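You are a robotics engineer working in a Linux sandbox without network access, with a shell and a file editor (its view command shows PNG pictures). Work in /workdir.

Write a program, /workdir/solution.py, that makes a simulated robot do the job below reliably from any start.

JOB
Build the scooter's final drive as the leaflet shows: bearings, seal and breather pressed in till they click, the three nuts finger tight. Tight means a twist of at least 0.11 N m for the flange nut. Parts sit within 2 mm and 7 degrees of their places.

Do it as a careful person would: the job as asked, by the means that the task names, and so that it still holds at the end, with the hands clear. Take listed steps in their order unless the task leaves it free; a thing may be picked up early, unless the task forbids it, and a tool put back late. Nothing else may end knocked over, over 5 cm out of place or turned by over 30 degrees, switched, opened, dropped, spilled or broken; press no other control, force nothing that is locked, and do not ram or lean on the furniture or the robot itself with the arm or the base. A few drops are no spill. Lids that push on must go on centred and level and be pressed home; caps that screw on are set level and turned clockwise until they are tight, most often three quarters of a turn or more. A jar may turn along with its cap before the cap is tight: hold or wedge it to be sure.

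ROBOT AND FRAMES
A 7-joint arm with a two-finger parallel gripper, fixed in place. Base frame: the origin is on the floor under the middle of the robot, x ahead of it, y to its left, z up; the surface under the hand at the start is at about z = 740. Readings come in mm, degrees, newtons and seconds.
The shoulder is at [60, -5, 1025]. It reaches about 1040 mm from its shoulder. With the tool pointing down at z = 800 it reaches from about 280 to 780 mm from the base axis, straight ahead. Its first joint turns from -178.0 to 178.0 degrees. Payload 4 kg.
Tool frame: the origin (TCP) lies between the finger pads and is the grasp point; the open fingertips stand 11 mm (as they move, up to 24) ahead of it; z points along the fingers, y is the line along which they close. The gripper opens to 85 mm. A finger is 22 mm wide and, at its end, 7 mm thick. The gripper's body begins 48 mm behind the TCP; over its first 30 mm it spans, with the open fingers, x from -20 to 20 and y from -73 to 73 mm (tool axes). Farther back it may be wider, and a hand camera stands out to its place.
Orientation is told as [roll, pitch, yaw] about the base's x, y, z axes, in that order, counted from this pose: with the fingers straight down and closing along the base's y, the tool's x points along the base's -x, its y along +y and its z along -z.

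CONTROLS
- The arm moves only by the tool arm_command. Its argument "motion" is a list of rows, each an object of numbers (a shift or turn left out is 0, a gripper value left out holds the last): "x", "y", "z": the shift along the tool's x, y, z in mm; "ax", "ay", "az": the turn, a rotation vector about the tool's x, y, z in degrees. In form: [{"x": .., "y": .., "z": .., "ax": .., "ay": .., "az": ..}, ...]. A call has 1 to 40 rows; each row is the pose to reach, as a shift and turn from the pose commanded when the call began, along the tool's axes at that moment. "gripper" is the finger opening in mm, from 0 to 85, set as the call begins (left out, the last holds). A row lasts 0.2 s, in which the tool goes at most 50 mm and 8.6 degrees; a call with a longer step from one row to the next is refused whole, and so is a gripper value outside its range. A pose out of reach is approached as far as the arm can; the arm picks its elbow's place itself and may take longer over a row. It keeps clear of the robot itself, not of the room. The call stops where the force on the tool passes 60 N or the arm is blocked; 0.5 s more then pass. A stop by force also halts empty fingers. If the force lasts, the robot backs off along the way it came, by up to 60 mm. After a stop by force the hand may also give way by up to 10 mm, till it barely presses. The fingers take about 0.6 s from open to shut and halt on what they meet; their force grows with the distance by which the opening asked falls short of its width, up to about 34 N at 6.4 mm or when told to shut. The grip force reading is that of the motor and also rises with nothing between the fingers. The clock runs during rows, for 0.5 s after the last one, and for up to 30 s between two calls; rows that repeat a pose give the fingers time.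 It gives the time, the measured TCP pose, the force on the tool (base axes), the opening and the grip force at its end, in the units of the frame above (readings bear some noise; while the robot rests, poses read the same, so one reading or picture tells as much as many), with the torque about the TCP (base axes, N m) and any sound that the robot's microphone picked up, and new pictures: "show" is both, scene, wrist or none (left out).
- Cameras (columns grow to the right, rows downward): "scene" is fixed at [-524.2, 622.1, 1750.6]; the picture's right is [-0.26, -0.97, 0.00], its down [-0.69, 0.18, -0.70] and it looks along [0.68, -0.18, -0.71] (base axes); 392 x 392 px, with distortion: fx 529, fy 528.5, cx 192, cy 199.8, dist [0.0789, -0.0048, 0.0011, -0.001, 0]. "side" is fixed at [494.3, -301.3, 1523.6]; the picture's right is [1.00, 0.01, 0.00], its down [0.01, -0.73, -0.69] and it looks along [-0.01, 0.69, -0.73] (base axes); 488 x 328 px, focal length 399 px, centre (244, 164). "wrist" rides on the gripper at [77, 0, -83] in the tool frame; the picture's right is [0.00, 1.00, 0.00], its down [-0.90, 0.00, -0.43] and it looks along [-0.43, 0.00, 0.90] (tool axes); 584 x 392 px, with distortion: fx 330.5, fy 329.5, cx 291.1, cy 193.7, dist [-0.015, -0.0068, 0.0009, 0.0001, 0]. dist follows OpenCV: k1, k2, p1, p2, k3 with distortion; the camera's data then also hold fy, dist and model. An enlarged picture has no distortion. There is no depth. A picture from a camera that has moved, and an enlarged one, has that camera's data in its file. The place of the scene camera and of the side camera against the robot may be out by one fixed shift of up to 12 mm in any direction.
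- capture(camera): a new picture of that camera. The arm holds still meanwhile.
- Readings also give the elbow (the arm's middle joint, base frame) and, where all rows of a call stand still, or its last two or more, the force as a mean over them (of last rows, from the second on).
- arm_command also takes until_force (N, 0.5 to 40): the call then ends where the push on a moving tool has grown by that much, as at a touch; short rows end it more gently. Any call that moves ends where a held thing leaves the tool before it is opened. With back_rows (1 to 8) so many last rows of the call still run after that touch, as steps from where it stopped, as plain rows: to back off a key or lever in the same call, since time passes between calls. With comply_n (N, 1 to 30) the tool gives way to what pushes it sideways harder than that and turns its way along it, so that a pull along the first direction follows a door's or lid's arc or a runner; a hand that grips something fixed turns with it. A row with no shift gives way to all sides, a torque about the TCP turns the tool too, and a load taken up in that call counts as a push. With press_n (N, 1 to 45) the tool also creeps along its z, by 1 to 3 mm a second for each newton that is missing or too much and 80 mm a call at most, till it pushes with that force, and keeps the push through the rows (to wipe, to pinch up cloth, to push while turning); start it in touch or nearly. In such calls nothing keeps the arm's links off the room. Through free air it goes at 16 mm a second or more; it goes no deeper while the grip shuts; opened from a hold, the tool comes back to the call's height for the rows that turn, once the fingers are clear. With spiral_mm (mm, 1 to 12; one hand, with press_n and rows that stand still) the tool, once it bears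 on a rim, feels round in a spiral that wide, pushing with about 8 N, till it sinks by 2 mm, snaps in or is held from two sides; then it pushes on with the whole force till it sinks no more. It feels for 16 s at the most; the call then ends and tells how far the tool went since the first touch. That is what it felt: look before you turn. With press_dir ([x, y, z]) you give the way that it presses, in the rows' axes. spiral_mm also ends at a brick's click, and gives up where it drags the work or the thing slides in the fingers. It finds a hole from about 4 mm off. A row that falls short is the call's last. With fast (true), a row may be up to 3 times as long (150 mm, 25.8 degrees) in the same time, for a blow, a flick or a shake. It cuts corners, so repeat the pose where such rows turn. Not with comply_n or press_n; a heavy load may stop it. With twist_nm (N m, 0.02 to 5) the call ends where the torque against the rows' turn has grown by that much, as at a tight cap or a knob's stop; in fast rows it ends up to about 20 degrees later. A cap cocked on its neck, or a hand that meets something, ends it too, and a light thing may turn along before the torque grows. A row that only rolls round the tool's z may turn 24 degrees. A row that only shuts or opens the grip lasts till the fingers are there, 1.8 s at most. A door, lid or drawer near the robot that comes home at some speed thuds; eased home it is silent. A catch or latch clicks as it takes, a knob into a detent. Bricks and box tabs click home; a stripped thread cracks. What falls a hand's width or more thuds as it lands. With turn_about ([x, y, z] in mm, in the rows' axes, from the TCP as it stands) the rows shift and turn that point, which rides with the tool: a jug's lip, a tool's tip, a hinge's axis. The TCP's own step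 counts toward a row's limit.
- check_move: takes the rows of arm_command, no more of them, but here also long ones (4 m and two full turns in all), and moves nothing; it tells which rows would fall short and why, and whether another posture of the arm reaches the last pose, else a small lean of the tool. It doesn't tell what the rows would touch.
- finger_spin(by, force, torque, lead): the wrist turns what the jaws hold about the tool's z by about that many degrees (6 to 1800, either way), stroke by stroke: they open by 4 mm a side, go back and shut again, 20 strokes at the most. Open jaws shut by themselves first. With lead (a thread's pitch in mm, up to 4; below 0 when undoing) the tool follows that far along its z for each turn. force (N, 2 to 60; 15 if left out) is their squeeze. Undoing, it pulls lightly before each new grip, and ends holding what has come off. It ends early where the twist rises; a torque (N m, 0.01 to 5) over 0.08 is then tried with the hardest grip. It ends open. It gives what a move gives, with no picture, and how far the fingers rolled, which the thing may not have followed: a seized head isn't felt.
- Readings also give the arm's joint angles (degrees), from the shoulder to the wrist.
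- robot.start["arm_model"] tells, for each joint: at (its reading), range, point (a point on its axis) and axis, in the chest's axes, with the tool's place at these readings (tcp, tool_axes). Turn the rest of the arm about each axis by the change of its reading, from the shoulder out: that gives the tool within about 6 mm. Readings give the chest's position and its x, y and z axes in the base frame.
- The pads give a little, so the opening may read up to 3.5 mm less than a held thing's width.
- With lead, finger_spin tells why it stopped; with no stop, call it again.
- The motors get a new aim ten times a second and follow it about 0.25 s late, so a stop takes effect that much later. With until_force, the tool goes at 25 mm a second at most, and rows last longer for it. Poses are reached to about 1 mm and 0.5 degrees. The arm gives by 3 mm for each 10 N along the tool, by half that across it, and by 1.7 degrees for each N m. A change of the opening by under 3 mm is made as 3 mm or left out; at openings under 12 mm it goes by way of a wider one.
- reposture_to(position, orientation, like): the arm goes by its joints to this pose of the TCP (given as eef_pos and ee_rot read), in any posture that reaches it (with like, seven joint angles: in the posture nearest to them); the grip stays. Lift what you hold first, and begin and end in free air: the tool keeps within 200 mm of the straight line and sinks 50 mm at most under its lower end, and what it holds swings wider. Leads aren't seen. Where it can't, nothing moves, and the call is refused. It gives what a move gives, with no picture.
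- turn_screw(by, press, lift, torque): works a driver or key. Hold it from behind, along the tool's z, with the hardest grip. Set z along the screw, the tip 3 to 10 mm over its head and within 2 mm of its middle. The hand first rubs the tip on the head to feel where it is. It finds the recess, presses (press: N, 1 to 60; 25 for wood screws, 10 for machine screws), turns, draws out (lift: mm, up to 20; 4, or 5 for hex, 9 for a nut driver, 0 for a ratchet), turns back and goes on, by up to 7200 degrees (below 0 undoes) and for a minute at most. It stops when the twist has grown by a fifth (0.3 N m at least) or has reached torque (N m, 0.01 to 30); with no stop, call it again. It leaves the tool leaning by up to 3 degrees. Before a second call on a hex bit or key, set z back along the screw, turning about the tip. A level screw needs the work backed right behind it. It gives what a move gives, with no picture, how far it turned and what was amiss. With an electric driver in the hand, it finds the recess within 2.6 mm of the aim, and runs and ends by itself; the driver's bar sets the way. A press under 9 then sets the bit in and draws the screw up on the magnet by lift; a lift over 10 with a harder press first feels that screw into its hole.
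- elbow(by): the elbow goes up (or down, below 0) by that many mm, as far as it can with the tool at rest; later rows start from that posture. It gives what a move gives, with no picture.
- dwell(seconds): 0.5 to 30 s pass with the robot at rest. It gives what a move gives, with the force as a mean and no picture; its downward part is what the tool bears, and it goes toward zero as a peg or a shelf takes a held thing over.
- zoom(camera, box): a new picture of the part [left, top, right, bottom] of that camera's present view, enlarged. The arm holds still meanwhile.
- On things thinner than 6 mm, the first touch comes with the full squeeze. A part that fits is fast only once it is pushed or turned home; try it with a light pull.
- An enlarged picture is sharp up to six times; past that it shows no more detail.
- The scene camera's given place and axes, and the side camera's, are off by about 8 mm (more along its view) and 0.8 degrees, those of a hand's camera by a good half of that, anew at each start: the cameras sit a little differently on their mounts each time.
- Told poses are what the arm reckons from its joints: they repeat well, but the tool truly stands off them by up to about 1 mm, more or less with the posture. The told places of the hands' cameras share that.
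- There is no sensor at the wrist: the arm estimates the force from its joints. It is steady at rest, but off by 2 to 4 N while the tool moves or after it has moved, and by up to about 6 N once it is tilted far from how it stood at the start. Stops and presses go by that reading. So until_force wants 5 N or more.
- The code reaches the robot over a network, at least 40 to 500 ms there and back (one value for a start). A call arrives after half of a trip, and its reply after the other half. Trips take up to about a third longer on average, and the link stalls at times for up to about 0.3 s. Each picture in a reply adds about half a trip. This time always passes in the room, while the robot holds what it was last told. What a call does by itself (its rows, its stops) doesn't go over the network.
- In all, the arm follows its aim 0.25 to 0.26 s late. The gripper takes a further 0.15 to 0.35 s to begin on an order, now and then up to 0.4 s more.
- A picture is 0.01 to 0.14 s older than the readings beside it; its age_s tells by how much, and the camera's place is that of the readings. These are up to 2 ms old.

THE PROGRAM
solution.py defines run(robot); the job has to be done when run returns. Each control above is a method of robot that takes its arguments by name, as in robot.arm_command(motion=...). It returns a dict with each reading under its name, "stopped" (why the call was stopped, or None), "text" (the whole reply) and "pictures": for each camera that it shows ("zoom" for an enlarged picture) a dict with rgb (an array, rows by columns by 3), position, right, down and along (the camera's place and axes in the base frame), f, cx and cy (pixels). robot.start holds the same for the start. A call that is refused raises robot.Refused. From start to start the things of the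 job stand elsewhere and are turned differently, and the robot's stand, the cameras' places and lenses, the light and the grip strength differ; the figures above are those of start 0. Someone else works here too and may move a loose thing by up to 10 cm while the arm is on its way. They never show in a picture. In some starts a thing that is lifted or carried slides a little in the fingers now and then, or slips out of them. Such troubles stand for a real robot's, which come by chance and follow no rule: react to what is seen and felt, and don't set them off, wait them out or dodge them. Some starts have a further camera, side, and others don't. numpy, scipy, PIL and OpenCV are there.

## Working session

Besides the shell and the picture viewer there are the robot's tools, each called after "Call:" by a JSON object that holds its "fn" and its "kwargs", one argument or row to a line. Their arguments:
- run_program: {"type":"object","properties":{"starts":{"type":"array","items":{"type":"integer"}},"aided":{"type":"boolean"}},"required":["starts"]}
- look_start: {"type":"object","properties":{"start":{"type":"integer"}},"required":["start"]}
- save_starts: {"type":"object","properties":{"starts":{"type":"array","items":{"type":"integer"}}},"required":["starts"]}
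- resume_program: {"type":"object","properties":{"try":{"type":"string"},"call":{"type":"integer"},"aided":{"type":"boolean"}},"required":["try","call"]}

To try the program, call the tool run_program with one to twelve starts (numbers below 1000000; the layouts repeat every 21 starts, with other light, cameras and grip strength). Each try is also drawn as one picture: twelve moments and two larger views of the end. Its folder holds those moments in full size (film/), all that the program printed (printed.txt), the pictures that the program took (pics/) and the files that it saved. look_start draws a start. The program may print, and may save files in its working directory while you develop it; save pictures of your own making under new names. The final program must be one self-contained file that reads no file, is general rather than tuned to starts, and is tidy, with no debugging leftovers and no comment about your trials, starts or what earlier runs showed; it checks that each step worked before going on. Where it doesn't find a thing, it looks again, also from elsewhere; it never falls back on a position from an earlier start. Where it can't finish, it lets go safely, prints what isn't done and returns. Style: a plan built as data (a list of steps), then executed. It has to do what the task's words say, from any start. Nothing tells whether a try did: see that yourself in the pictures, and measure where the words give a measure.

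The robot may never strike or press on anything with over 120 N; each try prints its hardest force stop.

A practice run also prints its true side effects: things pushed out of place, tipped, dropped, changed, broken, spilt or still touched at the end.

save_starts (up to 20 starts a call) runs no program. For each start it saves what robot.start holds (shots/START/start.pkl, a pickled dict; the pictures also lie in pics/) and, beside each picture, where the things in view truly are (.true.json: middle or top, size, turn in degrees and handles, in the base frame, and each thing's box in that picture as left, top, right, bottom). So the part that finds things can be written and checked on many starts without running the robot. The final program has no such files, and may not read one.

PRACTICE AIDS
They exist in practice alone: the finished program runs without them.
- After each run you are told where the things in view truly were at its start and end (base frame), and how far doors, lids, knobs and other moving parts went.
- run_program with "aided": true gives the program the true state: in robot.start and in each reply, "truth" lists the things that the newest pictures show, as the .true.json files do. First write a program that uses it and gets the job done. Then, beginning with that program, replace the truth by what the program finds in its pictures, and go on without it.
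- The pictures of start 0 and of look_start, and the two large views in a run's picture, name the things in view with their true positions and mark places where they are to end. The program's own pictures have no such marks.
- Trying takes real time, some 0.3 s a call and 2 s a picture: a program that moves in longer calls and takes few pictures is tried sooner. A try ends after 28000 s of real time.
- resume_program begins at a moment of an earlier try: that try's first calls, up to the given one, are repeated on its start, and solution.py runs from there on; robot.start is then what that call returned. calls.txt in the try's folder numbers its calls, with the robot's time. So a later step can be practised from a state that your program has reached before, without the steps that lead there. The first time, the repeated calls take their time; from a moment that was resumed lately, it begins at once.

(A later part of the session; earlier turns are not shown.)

```bash
cd /workdir; cat dev/arm.py; cat dev/rec.py; cat dev/build.py
```

```text
# ---------------------------------------------------------------- moving the arm

SHOULDER = np.array([60.0, 0.0, 1025.0])
UPPER_ARM, FOREARM, WRIST_BEHIND_TCP = 420.0, 314.0, 312.0
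ARM_SPAN, MOST_TWIST = 712.0, 155.0
FRAME = np.array([584, 392])
LENS = 330.0, np.array([291.1, 193.7])
HAND_BODY = np.array([[(-20, 0, -78), (20, 73, -48)], [(-45, 0, -190), (45, 48, -78)],
                      [(40, 0, -115), (100, 48, -68)]], float)


class Trouble(Exception):
    """A step went wrong; the text says how."""


class Shortfall(Trouble):
    """The arm's joints didn't let it reach a pose."""


class Lost(Trouble):
    """A part is not to be seen from anywhere."""


def bearing_of(point):
    return np.degrees(np.arctan2(point[1] - SHOULDER[1], point[0] - SHOULDER[0]))


def range_of(point):
    return float(norm(point[:2] - SHOULDER[:2]))


def polar(pose):
    """Bearing, range, height, wrist roll (0 with the camera outward), pitch and roll of the hand."""
    point, (yaw, pitch, roll) = pose[:3, 3], hand_angles(pose)
    return np.array([bearing_of(point), range_of(point), point[2],
                     wrap(yaw - bearing_of(point) + 180), pitch, roll])


def from_polar(bearing, distance, height, twist=0.0, pitch=0.0, roll=0.0):
    point = SHOULDER * (1, 1, 0) + distance * heading(bearing) + height * UP
    return hand_pose(point, bearing + twist - 180, pitch, roll)


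def wrist_of(pose):
    return pose[:3, 3] - WRIST_BEHIND_TCP * pose[:3, 2]


def stretch(pose):
    return norm(wrist_of(pose) - SHOULDER)


def wrist_bend(pose):
    """How much lower than the forearm the fingers point, with the elbow up."""
    wrist, span = wrist_of(pose), stretch(pose)
    forearm = (np.arcsin((wrist[2] - SHOULDER[2]) / span)
               - np.arccos(min((span ** 2 + FOREARM ** 2 - UPPER_ARM ** 2) / (2 * span * FOREARM), 1)))
    return np.degrees(forearm - np.arctan2(pose[2, 2], pose[:3, 2] @ heading(bearing_of(wrist))))


def strain(pose):
    """A penalty for a pose of the hand that twists the wrist, bends it too little or too much, or is too far."""
    twist = abs(polar(pose)[3])
    return (twist / 150 + max(0, twist - MOST_TWIST) + max(0, abs(wrist_bend(pose) - 60) - 48) / 2
            + max(0, stretch(pose) - ARM_SPAN))


def reachable(pose):
    return stretch(pose) <= ARM_SPAN and abs(polar(pose)[3]) <= MOST_TWIST


def lean_of(pose):
    return 180 - tilt_of(pose)


def hand_boxes(opening):
    """Boxes round the half of the hand on the tool's +y side."""
    return np.vstack([finger_boxes(opening), HAND_BODY])


def lowest(pose, opening):
    """The height of the hand's lowest corner."""
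    upward = pose[2, 0], -abs(pose[2, 1]), pose[2, 2]
    return pose[2, 3] + (hand_boxes(opening) * upward).min(1).sum(1).min()


def clearance(pose, opening, points):
    """The least distance from the hand to the points."""
    local = apply(inv(pose), points)
    local[:, 1] = abs(local[:, 1])
    boxes = hand_boxes(opening)
    outside = np.maximum(np.maximum(boxes[:, :1] - local, local - boxes[:, 1:]), 0)
    return np.sqrt((outside * outside).sum(2).min(initial=1e4))


class Arm:
    """The robot's controls in terms of poses in the base frame."""

    def __init__(self, robot):
        self.robot, self.correction = robot, np.eye(4)
        self.pose, self.holding, self.clicked = np.eye(4), None, False
        self.note(robot.start)

    def note(self, reply):
        """Take in a reply. self.pose is the commanded pose, which under a load is not the measured one."""
        self.reply, self.opening = reply, reply["opening"]
        self.measured = hand_pose(reply["eef_pos"], *reply["ee_rot"][::-1])
        self.clicked |= any(sound in str(reply.get("heard")) for sound in ("snap", "click"))
        astray = norm(self.measured[:3, 3] - self.pose[:3, 3]) > 2.5 and norm(reply["contact_force"]) < 4.5
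        self.fell_short = "out of reach" in reply["text"]
        if reply["stopped"] or self.fell_short or astray:
            self.pose = self.measured

    def call(self, control, goal=None, **arguments):
        """Use a control that ends at the goal, or where it pleases; tell why it was stopped, if it was."""
        try:
            reply = getattr(self.robot, control)(**arguments)
        except self.robot.Refused as refusal:
            self.note(self.robot.dwell(seconds=0.5))
            self.pose = self.measured
            raise Trouble(f"the robot refused a move ({refusal})") from None
        self.pose = hand_pose(reply["eef_pos"], *reply["ee_rot"][::-1]) if goal is None else goal
        self.note(reply)
        return reply["stopped"]

    def grips(self, width):
        """Whether the fingers bear on something of that width."""
        return abs(self.opening - width + 0.5) < 3 and self.reply["gripper_force"] > 0.5

    def follow(self, way, **options):
        """Go through the poses. Only a touch that was asked for may end the way early."""
        while way:
            leg, way = way[:20], way[20:]
            rows = []
            for pose in leg:
                step = inv(self.pose) @ pose
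                turn = Rotation.from_matrix(step[:3, :3]).as_rotvec(degrees=True)
                rows.append(dict(zip(("x", "y", "z", "ax", "ay", "az"), map(float, [*step[:3, 3], *turn]))))
            stopped = self.call("arm_command", leg[-1], motion=rows, **options) or ""
            if self.holding and ("held thing" in stopped or not self.grips(self.holding)):
                self.holding = None
                raise Trouble("the part slipped out of the fingers")
            if stopped and "held thing" not in stopped and not {"until_force", "press_n"} & set(options):
                raise Trouble(f"the arm {stopped}")
            if stopped:
                break
            if self.fell_short:
                raise Shortfall("the arm fell short of a pose")

    def go_home(self, bearing):
        """Take the usual posture, high over the bench, with the elbow up."""
        self.call("reposture_to", position=from_polar(bearing, 480, 1100)[:3, 3].tolist(),
                  orientation=[0, 25.5, float(wrap(bearing - 180))], like=[float(bearing), 0, 0, 95, 0, 60, 0])

    def move(self, *goals, stride=40.0, **options):
        """Go to each goal in turn, swinging round the shoulder rather than across it."""
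        way, here = [], polar(self.pose)
        for goal in goals:
            change = polar(goal) - here
            length = norm([np.radians(change[0]) * (here[1] + max(change[1], 0)), *change[1:3]])
            turn = np.hypot(abs(change[0] + change[3]) + abs(change[5]), change[4])
            count = int(np.ceil(max(length / stride, turn / 8, 1)))
            way += [from_polar(*(here + change * (k + 1) / count)) for k in range(count)]
            here = here + change
        self.follow(way + way[-1:], **options)

    def lift(self, rise, **options):
        self.move(shifted(self.pose, rise * UP), **options)

    def roll(self, angle, sink=0.0, notch=23.5, **options):
        """Let the fingers move, then turn about the tool's axis, clockwise as seen from the wrist."""
        shares = np.linspace(0, 1, int(np.ceil(abs(angle) / notch)) + 1)
        self.follow([self.pose @ pose_of(sink * share * UP, angle * share) for share in shares], **options)

    def fingers(self, opening):
        self.holding = None
        self.follow([self.pose] * 3, gripper=float(opening))

    def press(self, force, rows=8, **options):
        """Push straight down, ease off again, and tell the pose reached under the load."""
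        self.follow([self.pose] * rows, press_n=float(force), press_dir=(-self.pose[2, :3]).tolist(), **options)
        deepest = self.pose = self.measured
        for _ in range(5):
            load = self.reply["contact_force"][2]
            if load < 4:
                break
            self.lift(load / 1.8, stride=8)
        self.pose = self.measured
        return deepest

    def picture(self, box):
        """An enlarged picture. The arm stops a little off its command, anew each time, so only half is corrected."""
        reply = self.robot.zoom(camera="wrist", box=[int(round(side)) for side in box])
        view = View(reply["pictures"]["zoom"], self.opening, self.correction)
        self.pose = halfway(self.pose, view.hand)
        return view

    def look_at(self, points, margin):
        """An enlarged picture that holds the points with a margin (mm) round them."""
        local = apply(inv(self.pose @ MOUNT @ self.correction), np.atleast_2d(points))
        depth = np.maximum(local[:, 2:], 40)
        low, high = (np.clip((local[:, :2] + side) / depth * LENS[0] + LENS[1], 0, FRAME)
                     for side in (-margin, margin))
        low, high = low.min(0), high.max(0)
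        size = FRAME * max(1 / 6, *((high - low) / FRAME))
        corner = np.clip((low + high - size) / 2, 0, FRAME - size)
        return self.picture([*corner, *(corner + size)])


# ======== development recorder
import time; T0 = time.time()
import pickle, base64, zlib, traceback
np.set_printoptions(precision=2, suppress=True, linewidth=170)
LOG = []; PICS = []; OUT = open("trace.txt", "w"); NCALL = [CFG.get("call", 0)]
_print = print
def trace(*a): _print(*a, file=OUT); OUT.flush()
class Spy:
    def __init__(s, r): s.r = r; s.start = r.start; s.Refused = r.Refused
    def __getattr__(s, n):
        def f(**kw):
            r = getattr(s.r, n)(**kw); NCALL[0] += 1
            o = {k: (np.round(v, 2).tolist() if k != "show" and k != "camera" else v) for k, v in kw.items() if k not in ("motion", "press_dir")}
            if n == "zoom":
                s.truth = r.get("truth"); trace(NCALL[0], "zoom pic", len(PICS))
            elif "eef_pos" in r:
                extra = [l for l in r["text"].split("\n") if l.split(":")[0] not in ("time_s", "eef_pos", "ee_rot", "contact_force", "torque", "opening", "gripper_force", "joint angles", "elbow", "chest position", "chest axes", "mean force", "stops so far", "joints allow a turn about the tool's z of")]
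                trace(NCALL[0], "%ds" % (time.time() - T0), n[:3], len(kw.get("motion", [])), o, "t", r["time_s"], r["eef_pos"], r["ee_rot"], "F", r["contact_force"], "w", r["opening"], r["gripper_force"], "e", int(r["elbow"][2]), r["torque"][2] if n[:3] == "fin" else "", "|".join(extra).replace("the force on the tool changed by as much as was asked; the commanded pose now lies on the row's line, as far along as the tool got", "FORCE"))
            return r
        return f
_vinit = View.__init__
def vinit(s, picture, opening, correction):
    _vinit(s, picture, opening, correction); s.idx = len(PICS)
    PICS.append(dict(picture, rgb=cv2.imencode(".webp", np.asarray(picture["rgb"]), [cv2.IMWRITE_WEBP_QUALITY, 101])[1], opening=opening, correction=correction, truth=getattr(SPY[0], "__dict__", {}).get("truth")))
View.__init__ = vinit
_fit = fit
def fit(views, shape, pose, *a, **k):
    out = _fit(views, shape, pose, *a, **k)
    kind = ([n for n, x in SHAPES.items() if x is shape] + [None])[0]
    if not QUIET[0]:
        LOG.append(dict(views=[v.idx for v in views], kind=kind, start=pose, pose=out, solids=views[-1].solids))
        trace("   fit", kind, [v.idx for v in views], out[:3, 3], "d", out[:3, 3] - pose[:3, 3], "yaw %.1f tilt %.1f" % (yaw_of(out), tilt_of(out)), "q %.2f" % views[-1].match(shape, out)[0])
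    return out
QUIET = [False]; SPY = [None]
KIND = {'gear case on its stand':'case','dark countershaft':'countershaft','long output shaft':'output shaft','golden input shaft':'input shaft','large final gear':'large gear','smaller counter gear':'small gear','bronze collar':'collar','countershaft washer':'washer','case dowel':'dowel','green case gasket':'gasket','gear case cover':'cover','ball bearing':'bearing','flange nut':'nut','oil seal':'seal','red breather cap':'breather'}
def state(job):
    d = {k: v for k, v in job.__dict__.items() if k not in ("robot", "arm", "loose", "built", "held", "placed")}
    return dict(d=d, loose=[(p.kind, p.pose) for p in job.loose], built={k: (p.kind, p.pose) for k, p in job.built.items()}, cor=job.arm.correction, call=NCALL[0])
def hook(cls, name, quiet=False, tell=None):
    old = getattr(cls, name)
    def new(s, *a, **k):
        q = QUIET[0]; QUIET[0] = q or quiet; t = time.process_time()
        try: out = old(s, *a, **k)
        finally: QUIET[0] = q
        if tell: trace("#", name, tell(s, a, out), "cpu %.0f" % (time.process_time() - t) if quiet else "")
        return out
    setattr(cls, name, new)
hook(Job, "take_stock", True, lambda s, a, o: [(p.kind, np.round(p.point).tolist()) for p in s.loose if p.kind == NOW[0].kind])
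hook(Job, "lower", tell=lambda s, a, o: round(o, 1))
hook(Job, "gauge", tell=lambda s, a, o: (round(o, 1), s.arm.clicked))
hook(Job, "sight_stud", tell=lambda s, a, o: s.offset)
def truth_of(kind):
    return [(t["centre"], t["tilt"]) for t in getattr(SPY[0], "__dict__", {}).get("truth") or [] if KIND.get(t["name"]) == kind]
def told(sh, P): return np.round(apply(P, sh.middle), 1).tolist(), round(tilt_of(levelled(sh, P)))
_find = find_tumbled; CASES = []
def find_tumbled(views, shape, boxes, floor, solids):
    boxes = list(boxes); t = time.process_time(); R = _find(views, shape, boxes, floor, solids)
    if len(boxes) == 1: return R
    CASES.append(dict(views=[v.idx for v in views], kind=NOW[0].kind, boxes=boxes, floor=floor, solids=solids, found=R))
    trace("# tumbled", len(CASES) - 1, CASES[-1]["views"], "cpu %.0f" % (time.process_time() - t), [(round(float(evidence(views, shape, P)), 2), *told(shape, P)) for P in R[:3]], "truth", truth_of(NOW[0].kind))
    return R
_evidence = evidence
import sys
def evidence(views, shape, pose):
    q = _evidence(views, shape, pose)
    if views[0].idx > views[-1].idx and sys._getframe(1).f_code.co_name == "find_fallen": trace("# close", [v.idx for v in views], round(q, 2), *told(shape, pose))
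    return q
hook(Job, "find_fallen", True, lambda s, a, o: None if o is None else (told(TUMBLED[a[0]], o), "case", np.round(apply(inv(s.case) @ o, TUMBLED[a[0]].middle)).tolist()))
hook(Job, "plan_cross_grasp", True, lambda s, a, o: (polar(o[0]).round(), o[1], "room %.1f" % clearance(o[0], o[1] + 9, s.obstacles(o[0][:3, 3], 220)), "low %.1f" % (lowest(o[0], o[1] + 9) - s.floor)))
hook(Job, "plan_setting_down", True, lambda s, a, o: (polar(o).round(), "tilt", round(tilt_of(o @ a[1]))))
NOW = [PLAN[0]]; S = {}; FULL = list(PLAN)
def tinit(s, text):
    Exception.__init__(s, text); trace("# TROUBLE", text); _print(FULL.index(NOW[0]), text[:60])
Trouble.__init__ = tinit
_ready, _do, _run = Job.get_ready, Job.do, run
def ready(job):
    if "state" in CFG:
        st = pickle.loads(zlib.decompress(base64.b64decode(CFG["state"]))); job.__dict__.update(st["d"]); job.arm.correction = st["cor"]
        job.loose = [Part(*p) for p in st["loose"]]; job.built = {k: Part(*p) for k, p in st["built"].items()}
    else:
        QUIET[0] = True; _ready(job); QUIET[0] = False
        trace("stock", len(job.loose), job.leaflet is not None, job.arm.correction[:3, 3], job.case[:3, 3])
def do(job, step):
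    k = FULL.index(step)
    if k in CFG["steps"]:
        NOW[0] = step; S[k] = state(job); trace("=== step", k, step.name, "from call", NCALL[0]); _do(job, step); S[k + 1] = state(job)
Job.get_ready, Job.do = ready, do
def run(robot):
    robot = SPY[0] = Spy(robot)
    try: _run(robot)
    except Exception as e: trace(traceback.format_exc()); _print("CRASH", repr(e)[:150])
    finally: pickle.dump(dict(cases=CASES, log=LOG, pics=PICS, states=S), open("log.pkl", "wb"))
"""build.py 'steps' [run_dir|-] [extra.py] : development build"""
import sys,pickle,base64,zlib
cfg=dict(steps=list(eval(sys.argv[1])))
if len(sys.argv)>2 and sys.argv[2]!='-':
    st=pickle.load(open(sys.argv[2]+'/log.pkl','rb'))['states'][cfg['steps'][0]]
    cfg['state']=base64.b64encode(zlib.compress(pickle.dumps(st))).decode();cfg['call']=st['call'];print('resume at call',st['call'])
src=''.join(open(f'/workdir/dev/{n}.py').read() for n in('vision','arm','job'))
open('/workdir/dev/lib.py','w').write(src)
open('/workdir/solution.py','w').write(src+f'\nCFG={cfg!r}\n'+open('/workdir/dev/rec.py').read()+(open(sys.argv[3]).read() if len(sys.argv)>3 else ''))
```

Call:
{"fn": "run_program", "kwargs": {
  "starts": [51,49,48,47]
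}}

```text
start 51: the program ran to its end; ended at 451 s after 298 calls; force stops 0; side effects: none; picture: runs/026_start51/film.png
truly, at the start (base frame, mm): gear case on its stand middle [526.0, 435.0, 783.0], turned -38.0 degrees; dark countershaft middle [655.0, 259.0, 770.0], turned -49.0 degrees; long output shaft middle [701.0, 206.0, 785.0], turned -49.0 degrees; golden input shaft middle [711.0, 142.0, 769.0], turned -151.0 degrees; large final gear middle [587.0, 182.0, 754.0], turned -49.0 degrees; smaller counter gear middle [655.0, 104.0, 752.0], turned -49.0 degrees; bronze collar middle [876.0, 306.0, 744.0], turned 77.0 degrees; countershaft washer middle [793.0, 100.0, 752.0], turned -49.0 degrees; case dowel middle [741.0, 55.0, 755.0], turned -49.0 degrees; case dowel middle [696.0, 16.0, 755.0], turned -49.0 degrees; green case gasket middle [243.0, 519.0, 752.0], turned -37.0 degrees; gear case cover middle [332.0, 636.0, 774.0], turned -37.0 degrees; ball bearing middle [707.0, 303.0, 749.0], turned -49.0 degrees; ball bearing middle [775.0, 256.0, 749.0], turned -148.0 degrees; ball bearing middle [558.0, 117.0, 749.0], turned -138.0 degrees; flange nut middle [247.0, 749.0, 750.0], turned -37.0 degrees
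truly, at the end (base frame, mm): gear case on its stand middle [526.0, 435.0, 783.0], turned -38.0 degrees; dark countershaft middle [655.0, 259.0, 770.0], turned -49.0 degrees; long output shaft middle [701.0, 206.0, 785.0], turned -49.0 degrees; golden input shaft middle [711.0, 142.0, 769.0], turned -151.0 degrees; large final gear middle [587.0, 182.0, 754.0], turned -49.0 degrees; smaller counter gear middle [655.0, 104.0, 752.0], turned -49.0 degrees; bronze collar middle [876.0, 306.0, 744.0], turned 77.0 degrees; countershaft washer middle [793.0, 100.0, 752.0], turned -49.0 degrees; case dowel middle [741.0, 55.0, 755.0], turned -49.0 degrees; case dowel middle [696.0, 16.0, 755.0], turned -49.0 degrees; green case gasket middle [526.0, 434.0, 769.0], turned -38.0 degrees; gear case cover middle [332.0, 636.0, 774.0], turned -37.0 degrees; ball bearing middle [707.0, 303.0, 749.0], turned -49.0 degrees; ball bearing middle [775.0, 256.0, 749.0], turned -148.0 degrees; ball bearing middle [558.0, 117.0, 749.0], turned -138.0 degrees; flange nut middle [247.0, 749.0, 750.0], turned -37.0 degrees
12 the gasket catches on a stud
12 the gasket catches on a stud
12 the gasket catches on a stud
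12 the gasket catches on a stud
12 the gasket catches on a stud

start 49: the program ran to its end; ended at 228 s after 119 calls; force stops 0; side effects: none; picture: runs/026_start49/film.png
truly, at the start (base frame, mm): gear case on its stand middle [623.0, -36.0, 783.0], turned 104.0 degrees; dark countershaft middle [590.0, -215.0, 770.0], turned -90.0 degrees; long output shaft middle [590.0, -285.0, 785.0], turned -90.0 degrees; golden input shaft middle [590.0, -355.0, 770.0], turned -90.0 degrees; large final gear middle [488.0, -228.0, 754.0], turned -90.0 degrees; smaller counter gear middle [488.0, -332.0, 752.0], turned -90.0 degrees; bronze collar middle [728.0, -200.0, 744.0], turned -73.0 degrees; countershaft washer middle [590.0, -425.0, 752.0], turned -90.0 degrees; case dowel middle [522.0, -425.0, 755.0], turned -90.0 degrees; case dowel middle [462.0, -425.0, 755.0], turned -90.0 degrees; green case gasket middle [462.0, 275.0, 752.0], turned -90.0 degrees; gear case cover middle [609.0, 274.0, 774.0], turned -90.0 degrees; ball bearing middle [724.0, -368.0, 745.0], turned -70.0 degrees; ball bearing middle [658.0, -285.0, 749.0], turned -90.0 degrees; ball bearing middle [643.0, -377.0, 749.0], turned -47.0 degrees; flange nut middle [647.0, 410.0, 750.0], turned -90.0 degrees
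truly, at the end (base frame, mm): gear case on its stand middle [623.0, -36.0, 783.0], turned 104.0 degrees; dark countershaft middle [590.0, -215.0, 770.0], turned -90.0 degrees; long output shaft middle [590.0, -285.0, 785.0], turned -90.0 degrees; golden input shaft middle [590.0, -355.0, 770.0], turned -90.0 degrees; large final gear middle [488.0, -228.0, 754.0], turned -90.0 degrees; smaller counter gear middle [488.0, -332.0, 752.0], turned -90.0 degrees; bronze collar middle [728.0, -200.0, 744.0], turned -73.0 degrees; countershaft washer middle [590.0, -425.0, 752.0], turned -90.0 degrees; case dowel middle [522.0, -425.0, 755.0], turned -90.0 degrees; case dowel middle [462.0, -425.0, 755.0], turned -90.0 degrees; green case gasket middle [624.0, -35.0, 769.0], turned 105.0 degrees; gear case cover middle [609.0, 274.0, 774.0], turned -90.0 degrees; ball bearing middle [724.0, -368.0, 745.0], turned -70.0 degrees; ball bearing middle [658.0, -285.0, 749.0], turned -90.0 degrees; ball bearing middle [643.0, -377.0, 749.0], turned -47.0 degrees; flange nut middle [647.0, 410.0, 750.0], turned -90.0 degrees

start 48: the program ran to its end; ended at 209 s after 118 calls; force stops 0; side effects: none; picture: runs/026_start48/film.png
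truly, at the start (base frame, mm): gear case on its stand middle [432.0, 393.0, 783.0], turned -43.0 degrees; dark countershaft middle [534.0, 230.0, 770.0], turned -45.0 degrees; long output shaft middle [583.0, 180.0, 785.0], turned -45.0 degrees; golden input shaft middle [554.0, -21.0, 769.0], turned -133.0 degrees; large final gear middle [471.0, 148.0, 754.0], turned -45.0 degrees; smaller counter gear middle [557.0, 68.0, 752.0], turned -59.0 degrees; bronze collar middle [607.0, 270.0, 748.0], turned -159.0 degrees; countershaft washer middle [682.0, 81.0, 752.0], turned -45.0 degrees; case dowel middle [634.0, 33.0, 755.0], turned -45.0 degrees; case dowel middle [592.0, -9.0, 755.0], turned -45.0 degrees; green case gasket middle [112.0, 469.0, 752.0], turned -48.0 degrees; gear case cover middle [222.0, 567.0, 774.0], turned -48.0 degrees; ball bearing middle [742.0, 236.0, 745.0], turned -32.0 degrees; ball bearing middle [631.0, 228.0, 749.0], turned -45.0 degrees; ball bearing middle [698.0, 182.0, 749.0], turned -157.0 degrees; flange nut middle [160.0, 694.0, 750.0], turned -48.0 degrees
truly, at the end (base frame, mm): gear case on its stand middle [432.0, 393.0, 783.0], turned -43.0 degrees; dark countershaft middle [534.0, 230.0, 770.0], turned -45.0 degrees; long output shaft middle [583.0, 180.0, 785.0], turned -45.0 degrees; golden input shaft middle [554.0, -21.0, 769.0], turned -133.0 degrees; large final gear middle [471.0, 148.0, 754.0], turned -45.0 degrees; smaller counter gear middle [557.0, 68.0, 752.0], turned -59.0 degrees; bronze collar middle [607.0, 270.0, 748.0], turned -159.0 degrees; countershaft washer middle [682.0, 81.0, 752.0], turned -45.0 degrees; case dowel middle [634.0, 33.0, 755.0], turned -45.0 degrees; case dowel middle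 [592.0, -9.0, 755.0], turned -45.0 degrees; green case gasket middle [432.0, 392.0, 769.0], turned -43.0 degrees; gear case cover middle [222.0, 567.0, 774.0], turned -48.0 degrees; ball bearing middle [742.0, 236.0, 745.0], turned -32.0 degrees; ball bearing middle [631.0, 228.0, 749.0], turned -45.0 degrees; ball bearing middle [698.0, 182.0, 749.0], turned -157.0 degrees; flange nut middle [160.0, 694.0, 750.0], turned -48.0 degrees

start 47: the program ran to its end; ended at 201 s after 117 calls; force stops 0; side effects: none; picture: runs/026_start47/film.png
truly, at the start (base frame, mm): gear case on its stand middle [525.0, 287.0, 783.0], turned 42.0 degrees; dark countershaft middle [605.0, 159.0, 770.0], turned -45.0 degrees; long output shaft middle [654.0, 110.0, 785.0], turned -45.0 degrees; golden input shaft middle [704.0, 60.0, 770.0], turned -45.0 degrees; large final gear middle [542.0, 78.0, 754.0], turned -45.0 degrees; smaller counter gear middle [663.0, 0.0, 752.0], turned 47.0 degrees; bronze collar middle [827.0, 124.0, 744.0], turned 39.0 degrees; countershaft washer middle [753.0, 11.0, 752.0], turned -45.0 degrees; case dowel middle [705.0, -37.0, 755.0], turned -45.0 degrees; case dowel middle [663.0, -80.0, 755.0], turned -45.0 degrees; green case gasket middle [198.0, 423.0, 752.0], turned -38.0 degrees; gear case cover middle [308.0, 528.0, 774.0], turned 147.0 degrees; ball bearing middle [793.0, 224.0, 745.0], turned -49.0 degrees; ball bearing middle [677.0, 170.0, 749.0], turned -126.0 degrees; ball bearing middle [752.0, 108.0, 749.0], turned -45.0 degrees; flange nut middle [204.0, 653.0, 750.0], turned -38.0 degrees
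truly, at the end (base frame, mm): gear case on its stand middle [525.0, 287.0, 783.0], turned 42.0 degrees; dark countershaft middle [605.0, 159.0, 770.0], turned -45.0 degrees; long output shaft middle [654.0, 110.0, 785.0], turned -45.0 degrees; golden input shaft middle [704.0, 60.0, 770.0], turned -45.0 degrees; large final gear middle [542.0, 78.0, 754.0], turned -45.0 degrees; smaller counter gear middle [663.0, 0.0, 752.0], turned 47.0 degrees; bronze collar middle [827.0, 124.0, 744.0], turned 39.0 degrees; countershaft washer middle [753.0, 11.0, 752.0], turned -45.0 degrees; case dowel middle [705.0, -37.0, 755.0], turned -45.0 degrees; case dowel middle [663.0, -80.0, 755.0], turned -45.0 degrees; green case gasket middle [527.0, 287.0, 769.0], turned 42.0 degrees; gear case cover middle [308.0, 528.0, 774.0], turned 147.0 degrees; ball bearing middle [793.0, 224.0, 745.0], turned -49.0 degrees; ball bearing middle [677.0, 170.0, 749.0], turned -126.0 degrees; ball bearing middle [752.0, 108.0, 749.0], turned -45.0 degrees; flange nut middle [204.0, 653.0, 750.0], turned -38.0 degrees
```

```bash
cd /workdir; for s in 51 49 48 47; do echo == $s; grep -E "^# (EYES|THREAD|TROUBLE|gauge|lower)" runs/026_start$s/trace.txt | head -70; done
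```

```text
== 51
# EYES 60 [1.1  1.05 1.05] [-0.   0.1 -0. ]
# EYES 60 [1.1  1.05 1.05] [-0.   0.1 -0. ]
# EYES 54 [0.38 0.3  0.44] [-0.4  0.5 -0.1]
# EYES 43 [0.63 0.8  0.84] [-0.1 -0.   0.1]
# lower 29.9 
# THREAD 0 29.9
# EYES 84 [6.92 6.57 6.63] [-0.1  0.   0.1]
# EYES 84 [6.92 6.57 6.63] [-0.1  0.   0.1]
# EYES 62 [0.5  0.52 0.48] [ 0.6 -0.4 -0.3]
# EYES 62 [0.5  0.52 0.48] [ 0.6 -0.4 -0.3]
# EYES 59 [0.4  0.97 0.83] [-0.  -0.1  0.1]
# EYES 59 [0.4  0.97 0.83] [-0.  -0.1  0.1]
# EYES 56 [0.98 1.02 0.74] [-1.2  1.3 -0. ]
# TROUBLE the gasket catches on a stud
# EYES -17 [295.34 295.18 294.06] [-0.  0. -0.]
# EYES -24 [299.47 299.22 297.35] [-0.  0. -0.]
# EYES -28 [301.97 301.8  300.59] [-0.  0. -0.]
# EYES -17 [296.2  296.03 294.92] [-0.  0. -0.]
# EYES -17 [295.67 295.49 294.23] [-0.  0. -0.]
# EYES -24 [291.05 290.86 289.46] [-0.  0. -0.]
# EYES -28 [288.98 288.84 287.85] [-0.  0. -0.]
# EYES -17 [296.18 296.02 294.9 ] [-0.  0. -0.]
# EYES -17 [296.29 296.12 294.98] [-0.  0. -0.]
# EYES 87 [0.76 0.48 0.46] [ 0.3 -0.1 -0.2]
# EYES 87 [0.76 0.48 0.46] [ 0.3 -0.1 -0.2]
# EYES 63 [0.73 1.09 0.76] [ 0.4 -0.1 -0.3]
# EYES 63 [0.73 1.09 0.76] [ 0.4 -0.1 -0.3]
# EYES 60 [0.55 1.   0.7 ] [ 0.4 -0.1 -0.3]
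# EYES 60 [0.55 1.   0.7 ] [ 0.4 -0.1 -0.3]
# EYES 54 [0.34 0.27 0.31] [-0.9  1.1 -0.2]
# EYES 45 [0.17 0.23 0.29] [-0.3  0.2  0.1]
# lower 30.3 
# THREAD 0 30.3
# EYES 81 [7.39 7.6  7.56] [-0.1 -0.1  0.2]
# EYES 81 [7.39 7.6  7.56] [-0.1 -0.1  0.2]
# EYES 63 [0.21 0.12 0.09] [-0.1 -0.1  0.2]
# EYES 63 [0.21 0.12 0.09] [-0.1 -0.1  0.2]
# EYES 60 [0.46 0.37 0.43] [-0.1 -0.1  0.2]
# EYES 60 [0.46 0.37 0.43] [-0.1 -0.1  0.2]
# EYES 54 [0.56 0.47 0.5 ] [ 0.2  0.  -0.2]
# EYES 44 [0.25 0.57 0.52] [-0.2  0.4 -0.2]
# lower 29.8 
# THREAD 1 29.8
# EYES 81 [10.08 10.63 10.33] [ 0.  -0.1  0. ]
# EYES 81 [10.08 10.63 10.33] [ 0.  -0.1  0. ]
# EYES 63 [0.5  0.13 0.39] [ 0.1 -0.1  0. ]
# EYES 63 [0.5  0.13 0.39] [ 0.1 -0.1  0. ]
# EYES 60 [0.22 0.47 0.34] [ 0.1 -0.2  0. ]
# EYES 60 [0.22 0.47 0.34] [ 0.1 -0.2  0. ]
# EYES 54 [0.86 0.91 0.81] [ 0.3 -0.4  0.1]
# EYES 44 [0.29 0.26 0.25] [ 0.1  0.  -0.1]
# lower 30.4 
# THREAD 2 30.4
# EYES 81 [8.16 8.09 8.08] [ 0.1  0.  -0.2]
# EYES 81 [8.16 8.09 8.08] [ 0.1  0.  -0.2]
# EYES 63 [0.72 0.81 0.8 ] [ 0.1  0.  -0.2]
# EYES 63 [0.72 0.81 0.8 ] [ 0.1  0.  -0.2]
# EYES 60 [0.22 0.05 0.14] [ 0.1  0.  -0.2]
# EYES 60 [0.22 0.05 0.14] [ 0.1  0.  -0.2]
# EYES 54 [0.69 0.12 0.37] [-2.9  1.8  1.1]
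# TROUBLE the gasket catches on a stud
# EYES -17 [295.64 295.49 294.52] [-0.  0. -0.]
# EYES -24 [299.67 299.42 297.53] [-0.  0. -0.]
# EYES -28 [301.44 301.15 299.03] [-0.  0. -0.]
# EYES -17 [296.01 295.86 294.86] [-0.  0. -0.]
# EYES -17 [295.75 295.6  294.63] [-0.  0. -0.]
# EYES -24 [290.63 290.48 289.39] [-0.  0. -0.]
# EYES -28 [288.43 288.3  287.41] [-0.  0. -0.]
# EYES -17 [296.   295.85 294.86] [-0.  0. -0.]
# EYES -17 [296.4  296.25 295.28] [-0.  0. -0.]
== 49
# EYES 59 [0.95 0.44 0.63] [-0.3  0.2  0.1]
# EYES 59 [0.95 0.44 0.63] [-0.3  0.2  0.1]
# EYES 54 [0.85 0.15 0.37] [-0.5  0.4  0.1]
# EYES 44 [0.47 0.43 0.18] [-0.  -0.1  0.1]
# lower 30.2 
# THREAD 0 30.2
# EYES 82 [6.86 7.36 7.09] [ 0.  -0.1  0.1]
# EYES 82 [6.86 7.36 7.09] [ 0.  -0.1  0.1]
# EYES 63 [0.25 0.22 0.17] [ 0.  0. -0.]
# EYES 63 [0.25 0.22 0.17] [ 0.  0. -0.]
# EYES 60 [0.04 0.44 0.44] [ 0. -0. -0.]
# EYES 60 [0.04 0.44 0.44] [ 0. -0. -0.]
# EYES 54 [0.46 0.42 0.64] [-0. -0.  0.]
# EYES 44 [0.15 0.63 0.57] [ 0. -0. -0.]
# lower 30.0 
# THREAD 1 30.0
# EYES 82 [10.5  10.63 10.34] [ 0.1 -0.1 -0. ]
# EYES 82 [10.5  10.63 10.34] [ 0.1 -0.1 -0. ]
# EYES 63 [0.38 0.6  0.47] [-0.   0.1 -0. ]
# EYES 63 [0.38 0.6  0.47] [-0.   0.1 -0. ]
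# EYES 60 [0.24 0.82 0.72] [-0.  0.  0.]
# EYES 60 [0.24 0.82 0.72] [-0.  0.  0.]
# EYES 54 [0.18 0.37 0.45] [-0.  0. -0.]
# EYES 44 [0.29 0.26 0.38] [-0.  0. -0.]
# lower 30.3 
# THREAD 2 30.3
# EYES 81 [7.48 8.16 8.09] [ 0. -0. -0.]
# EYES 81 [7.48 8.16 8.09] [ 0. -0. -0.]
# EYES 64 [0.2  0.57 0.59] [-0.  0.  0.]
# EYES 64 [0.2  0.57 0.59] [-0.  0.  0.]
# EYES 59 [0.16 0.52 0.43] [ 0. -0.  0.]
# EYES 59 [0.16 0.52 0.43] [ 0. -0.  0.]
# EYES 54 [0.13 0.55 0.54] [ 0. -0. -0.]
# EYES 44 [0.58 0.25 0.17] [ 0. -0.  0.]
# lower 30.4 
# THREAD 3 30.4
# EYES 81 [5.99 6.05 6.27] [ 0. -0.  0.]
# EYES 81 [5.99 6.05 6.27] [ 0. -0.  0.]
# EYES 63 [0.26 0.46 0.4 ] [ 0.  -0.1  0. ]
# EYES 63 [0.26 0.46 0.4 ] [ 0.  -0.1  0. ]
# EYES 60 [0.57 0.57 0.3 ] [ 0.  -0.1  0. ]
# EYES 60 [0.57 0.57 0.3 ] [ 0.  -0.1  0. ]
# EYES 54 [0.29 0.29 0.45] [ 0.1 -0.1  0. ]
# EYES 44 [0.53 0.82 0.52] [ 0.1 -0.1  0. ]
# lower 30.1 
# THREAD 4 30.1
# EYES 81 [4.15 4.92 4.74] [ 0.1 -0.1 -0. ]
# EYES 81 [4.15 4.92 4.74] [ 0.1 -0.1 -0. ]
# EYES 63 [0.42 0.67 0.49] [-0.1  0.2 -0.1]
# EYES 63 [0.42 0.67 0.49] [-0.1  0.2 -0.1]
# EYES 60 [0.16 0.43 0.39] [-0.1  0.2 -0.1]
# EYES 60 [0.16 0.43 0.39] [-0.1  0.2 -0.1]
# EYES 54 [0.87 1.11 0.76] [-0.   0.1 -0.1]
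# EYES 44 [0.52 0.19 0.38] [ 0.   0.1 -0.1]
# lower 30.3 
# THREAD 5 30.3
# EYES 0 [1.1  0.95 0.5 ] [ 0.2 -0.1 -0.1]
# gauge (np.float64(0.1), False) 
== 48
# EYES 60 [0.58 0.5  0.17] [ 0.2 -0.2 -0. ]
# EYES 60 [0.58 0.5  0.17] [ 0.2 -0.2 -0. ]
# EYES 54 [0.59 0.61 0.31] [ 0.4 -0.4 -0. ]
# EYES 44 [0.44 0.29 0.18] [ 0.1  0.2 -0.3]
# lower 30.2 
# THREAD 0 30.2
# EYES 81 [7.34 7.06 7.12] [-0.2  0.1  0.1]
# EYES 81 [7.34 7.06 7.12] [-0.2  0.1  0.1]
# EYES 63 [0.17 0.67 0.68] [-0.2  0.1  0.2]
# EYES 63 [0.17 0.67 0.68] [-0.2  0.1  0.2]
# EYES 60 [0.51 0.26 0.1 ] [-0.3  0.1  0.2]
# EYES 60 [0.51 0.26 0.1 ] [-0.3  0.1  0.2]
# EYES 54 [0.65 0.41 0.1 ] [-0.4  0.2  0.2]
# EYES 44 [0.64 0.35 0.19] [ 0.5 -0.3 -0.2]
# lower 30.6 
# THREAD 1 30.6
# EYES 81 [11.06 10.62 10.9 ] [-0.3  0.2  0. ]
# EYES 81 [11.06 10.62 10.9 ] [-0.3  0.2  0. ]
# EYES 63 [0.55 0.74 0.5 ] [-0.3  0.3  0. ]
# EYES 63 [0.55 0.74 0.5 ] [-0.3  0.3  0. ]
# EYES 60 [0.46 0.08 0.26] [ 0.5 -0.2 -0.3]
# EYES 60 [0.46 0.08 0.26] [ 0.5 -0.2 -0.3]
# EYES 54 [0.36 0.89 0.69] [ 0.5 -0.3 -0.2]
# EYES 44 [0.34 0.85 0.95] [-0.2  0.2  0. ]
# lower 30.2 
# THREAD 2 30.2
# EYES 82 [7.92 8.31 8.41] [-0.2  0.2  0. ]
# EYES 82 [7.92 8.31 8.41] [-0.2  0.2  0. ]
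# EYES 63 [0.19 0.73 0.64] [-0.2  0.1  0.1]
# EYES 63 [0.19 0.73 0.64] [-0.2  0.1  0.1]
# EYES 60 [0.78 0.79 0.68] [ 0.2 -0.3  0. ]
# EYES 60 [0.78 0.79 0.68] [ 0.2 -0.3  0. ]
# EYES 54 [0.39 0.22 0.35] [ 0.2 -0.3  0. ]
# EYES 43 [0.36 0.03 0.19] [ 0.3 -0.3 -0. ]
# lower 30.5 
# THREAD 3 30.5
# EYES 81 [6.48 6.51 6.46] [-0.1  0.2 -0.1]
# EYES 81 [6.48 6.51 6.46] [-0.1  0.2 -0.1]
# EYES 64 [0.43 0.49 0.42] [-0.1  0.1 -0.1]
# EYES 64 [0.43 0.49 0.42] [-0.1  0.1 -0.1]
# EYES 60 [0.44 0.58 0.49] [-0.1  0.2 -0.1]
# EYES 60 [0.44 0.58 0.49] [-0.1  0.2 -0.1]
# EYES 55 [0.57 1.24 1.01] [-0.1  0.1 -0. ]
# EYES 44 [0.31 0.18 0.3 ] [-0.1  0.1 -0. ]
# lower 30.8 
# THREAD 4 30.8
# EYES 81 [3.67 3.92 3.95] [-0.1  0.1 -0. ]
# EYES 81 [3.67 3.92 3.95] [-0.1  0.1 -0. ]
# EYES 62 [0.54 0.61 0.56] [-0.  -0.   0.1]
# EYES 62 [0.54 0.61 0.56] [-0.  -0.   0.1]
# EYES 60 [0.08 0.17 0.21] [-0.  -0.   0.1]
# EYES 60 [0.08 0.17 0.21] [-0.  -0.   0.1]
# EYES 54 [0.07 0.05 0.09] [-0.1 -0.   0.1]
# EYES 44 [0.25 0.3  0.42] [ 0.2 -0.1 -0.1]
# lower 30.7 
# THREAD 5 30.7
# EYES 0 [1.05 0.86 0.8 ] [ 0.2  0.1 -0.3]
# gauge (np.float64(0.2), False) 
== 47
# EYES 60 [0.39 0.27 0.33] [ 0.   0.1 -0.1]
# EYES 60 [0.39 0.27 0.33] [ 0.   0.1 -0.1]
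# EYES 54 [0.34 0.2  0.35] [-0.2  0.9 -0.7]
# EYES 44 [0.55 0.62 0.47] [-0.3  0.   0.3]
# lower 29.7 
# THREAD 0 29.7
# EYES 82 [6.62 6.66 6.78] [-0.3  0.   0.3]
# EYES 82 [6.62 6.66 6.78] [-0.3  0.   0.3]
# EYES 63 [0.64 0.31 0.4 ] [-0.3  0.   0.3]
# EYES 63 [0.64 0.31 0.4 ] [-0.3  0.   0.3]
# EYES 60 [0.39 0.46 0.4 ] [ 0.3  0.  -0.3]
# EYES 60 [0.39 0.46 0.4 ] [ 0.3  0.  -0.3]
# EYES 54 [0.04 0.21 0.22] [ 0.2  0.  -0.3]
# EYES 44 [0.39 0.29 0.4 ] [-0.5  0.2  0.4]
# lower 30.6 
# THREAD 1 30.6
# EYES 81 [10.89 11.18 11.27] [ 0.6 -0.4 -0.1]
# EYES 81 [10.89 11.18 11.27] [ 0.6 -0.4 -0.1]
# EYES 63 [1.32 0.76 0.98] [ 0.3 -0.  -0.2]
# EYES 63 [1.32 0.76 0.98] [ 0.3 -0.  -0.2]
# EYES 60 [0.74 0.88 0.71] [ 0.4 -0.1 -0.3]
# EYES 60 [0.74 0.88 0.71] [ 0.4 -0.1 -0.3]
# EYES 54 [0.58 0.55 0.4 ] [ 0.1 -0.3  0.2]
# EYES 44 [0.35 0.47 0.55] [-0.  -0.2  0.2]
# lower 30.3 
# THREAD 2 30.3
# EYES 81 [8.12 7.97 8.14] [-0.4  0.2  0.1]
# EYES 81 [8.12 7.97 8.14] [-0.4  0.2  0.1]
# EYES 63 [0.21 0.26 0.15] [-0.4  0.3  0.1]
# EYES 63 [0.21 0.26 0.15] [-0.4  0.3  0.1]
# EYES 60 [0.19 0.07 0.17] [-0.7  0.4  0.3]
# EYES 60 [0.19 0.07 0.17] [-0.7  0.4  0.3]
# EYES 54 [0.23 0.13 0.03] [-0.   0.1 -0. ]
# EYES 44 [0.34 0.38 0.23] [-0.2  0.1  0. ]
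# lower 30.2 
# THREAD 3 30.2
# EYES 81 [5.89 6.15 6.15] [ 0.3 -0.4  0. ]
# EYES 81 [5.89 6.15 6.15] [ 0.3 -0.4  0. ]
# EYES 63 [0.3  0.47 0.51] [ 0.1 -0.  -0.1]
# EYES 63 [0.3  0.47 0.51] [ 0.1 -0.  -0.1]
# EYES 60 [0.42 0.42 0.41] [ 0.1 -0.  -0.1]
# EYES 60 [0.42 0.42 0.41] [ 0.1 -0.  -0.1]
# EYES 54 [0.69 0.59 0.53] [ 0.1 -0.  -0.1]
# EYES 44 [0.51 0.58 0.71] [ 0.1 -0.  -0.1]
# lower 30.3 
# THREAD 4 30.3
# EYES 82 [4.27 4.45 4.04] [-0.1  0.1  0. ]
# EYES 82 [4.27 4.45 4.04] [-0.1  0.1  0. ]
# EYES 63 [0.19 0.71 0.62] [-0.   0.1 -0. ]
# EYES 63 [0.19 0.71 0.62] [-0.   0.1 -0. ]
# EYES 60 [0.55 0.3  0.13] [-0.  0. -0.]
# EYES 60 [0.55 0.3  0.13] [-0.  0. -0.]
# EYES 54 [0.45 0.76 0.66] [ 0.   0.1 -0.1]
# EYES 44 [0.16 0.54 0.51] [-0.1  0.1 -0.1]
# lower 29.5 
# THREAD 5 29.5
# EYES 0 [0.95 1.17 1.13] [ 0.   0.1 -0.1]
# gauge (np.float64(0.0), False) 
```

```bash
cd /workdir; grep -E "^# (EYES|THREAD|TROUBLE|gauge|lower)" runs/026_start51/trace.txt | uniq | grep -v "EYES -" | sed -n 40,200p
```

```text
# EYES 54 [0.15 0.17 0.19] [-0.7  0.4  0.3]
# EYES 44 [0.51 0.5  0.5 ] [-0.   0.1 -0.1]
# lower 30.0 
# THREAD 0 30.0
# EYES 81 [5.93 7.22 7.06] [ 0.  -0.1  0.1]
# EYES 63 [0.41 0.35 0.24] [-0.2 -0.   0.3]
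# EYES 60 [0.16 0.47 0.51] [-0.4  0.1  0.4]
# EYES 55 [0.98 0.61 0.19] [-2.8  1.9  0.9]
# TROUBLE the gasket catches on a stud
# EYES 88 [0.5  0.55 0.5 ] [ 0.1 -0.  -0.1]
# EYES 63 [0.36 0.34 0.35] [ 0.2 -0.1 -0.2]
# EYES 59 [0.25 0.37 0.34] [ 0.3 -0.1 -0.3]
# EYES 54 [0.5  0.02 0.29] [-1.1  1.1 -0.1]
# EYES 44 [0.42 0.36 0.14] [-0.3  0.1  0.2]
# lower 29.9 
# THREAD 0 29.9
# EYES 81 [7.61 7.4  7.43] [-0.2  0.   0.1]
# EYES 63 [0.57 0.48 0.4 ] [-0.  -0.1  0.1]
# EYES 60 [0.34 0.22 0.27] [ 0.  -0.1  0.1]
# EYES 55 [0.17 0.21 0.16] [-1.7  1.2  0.5]
# TROUBLE the gasket catches on a stud
# EYES 86 [0.16 0.16 0.18] [ 0.3 -0.1 -0.2]
# EYES 63 [0.68 0.88 0.86] [ 0.4 -0.1 -0.2]
# EYES 60 [0.34 0.32 0.32] [-0.4  0.2  0.2]
# EYES 54 [0.26 0.28 0.37] [-1.   1.8 -0.7]
# TROUBLE the gasket catches on a stud
# EYES 87 [0.6  0.44 0.46] [ 0.1 -0.1  0. ]
# EYES 63 [0.76 0.56 0.38] [ 0.2 -0.1 -0. ]
# EYES 60 [0.25 0.5  0.51] [ 0.2 -0.1 -0.1]
# EYES 54 [0.43 0.34 0.4 ] [-0.3  0.3 -0.1]
# EYES 44 [0.5  0.54 0.48] [-0.3  0.3 -0.1]
# lower 30.6 
# THREAD 0 30.6
# EYES 81 [7.63 7.47 7.49] [-0.  -0.1  0.1]
# EYES 63 [0.12 0.19 0.15] [-0.  -0.1  0.1]
# EYES 61 [0.23 0.2  0.22] [-0.3  0.3 -0.1]
# EYES 54 [0.59 0.66 0.62] [-0.3  0.4 -0. ]
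# EYES 44 [0.65 0.67 0.67] [-0.  -0.1  0.2]
# lower 30.2 
# THREAD 1 30.2
# EYES 81 [10.62 10.85 10.72] [-0.2 -0.   0.3]
# EYES 63 [0.69 0.5  0.55] [ 0.2 -0.1 -0.1]
# EYES 60 [0.33 0.41 0.32] [ 0.1 -0.1 -0.1]
# EYES 54 [0.57 0.46 0.36] [ 0.2 -0.2 -0. ]
# EYES 44 [0.36 0.69 0.71] [ 0.  -0.1  0.1]
# lower 29.6 
# THREAD 2 29.6
# EYES 81 [8.38 8.04 7.94] [ 0.  -0.1  0.1]
# EYES 63 [0.41 0.52 0.46] [ 0. -0.  0.]
# EYES 60 [0.52 0.89 0.62] [ 0. -0.  0.]
# EYES 54 [0.65 0.62 0.43] [-0.1  0.1 -0. ]
# EYES 44 [0.49 0.7  0.65] [-0.   0.1 -0. ]
# lower 30.2 
# THREAD 3 30.2
# EYES 81 [6.66 6.52 6.67] [-0.1  0.1 -0. ]
# EYES 63 [0.16 0.36 0.34] [-0.1  0.1  0. ]
# EYES 60 [0.93 0.16 0.37] [-0.1  0.1  0.1]
# EYES 54 [0.28 0.26 0.16] [-0.4  0.3  0.1]
# EYES 44 [0.71 0.43 0.43] [-0.3  0.2  0.1]
# lower 30.5 
# THREAD 4 30.5
# EYES 82 [2.79 4.21 4.27] [-0.   0.2 -0.1]
# EYES 63 [0.22 0.37 0.28] [-0.1 -0.1  0.2]
# EYES 60 [0.41 0.4  0.45] [-0.3 -0.   0.3]
# EYES 54 [0.61 0.72 0.53] [-0.4  0.7 -0.3]
# EYES 44 [0.73 0.77 0.67] [-0.1  0.1 -0.1]
# lower 30.4 
# THREAD 5 30.4
# EYES 0 [0.61 0.68 0.45] [-0.1  0.2 -0.2]
# gauge (np.float64(0.3), False) 
```

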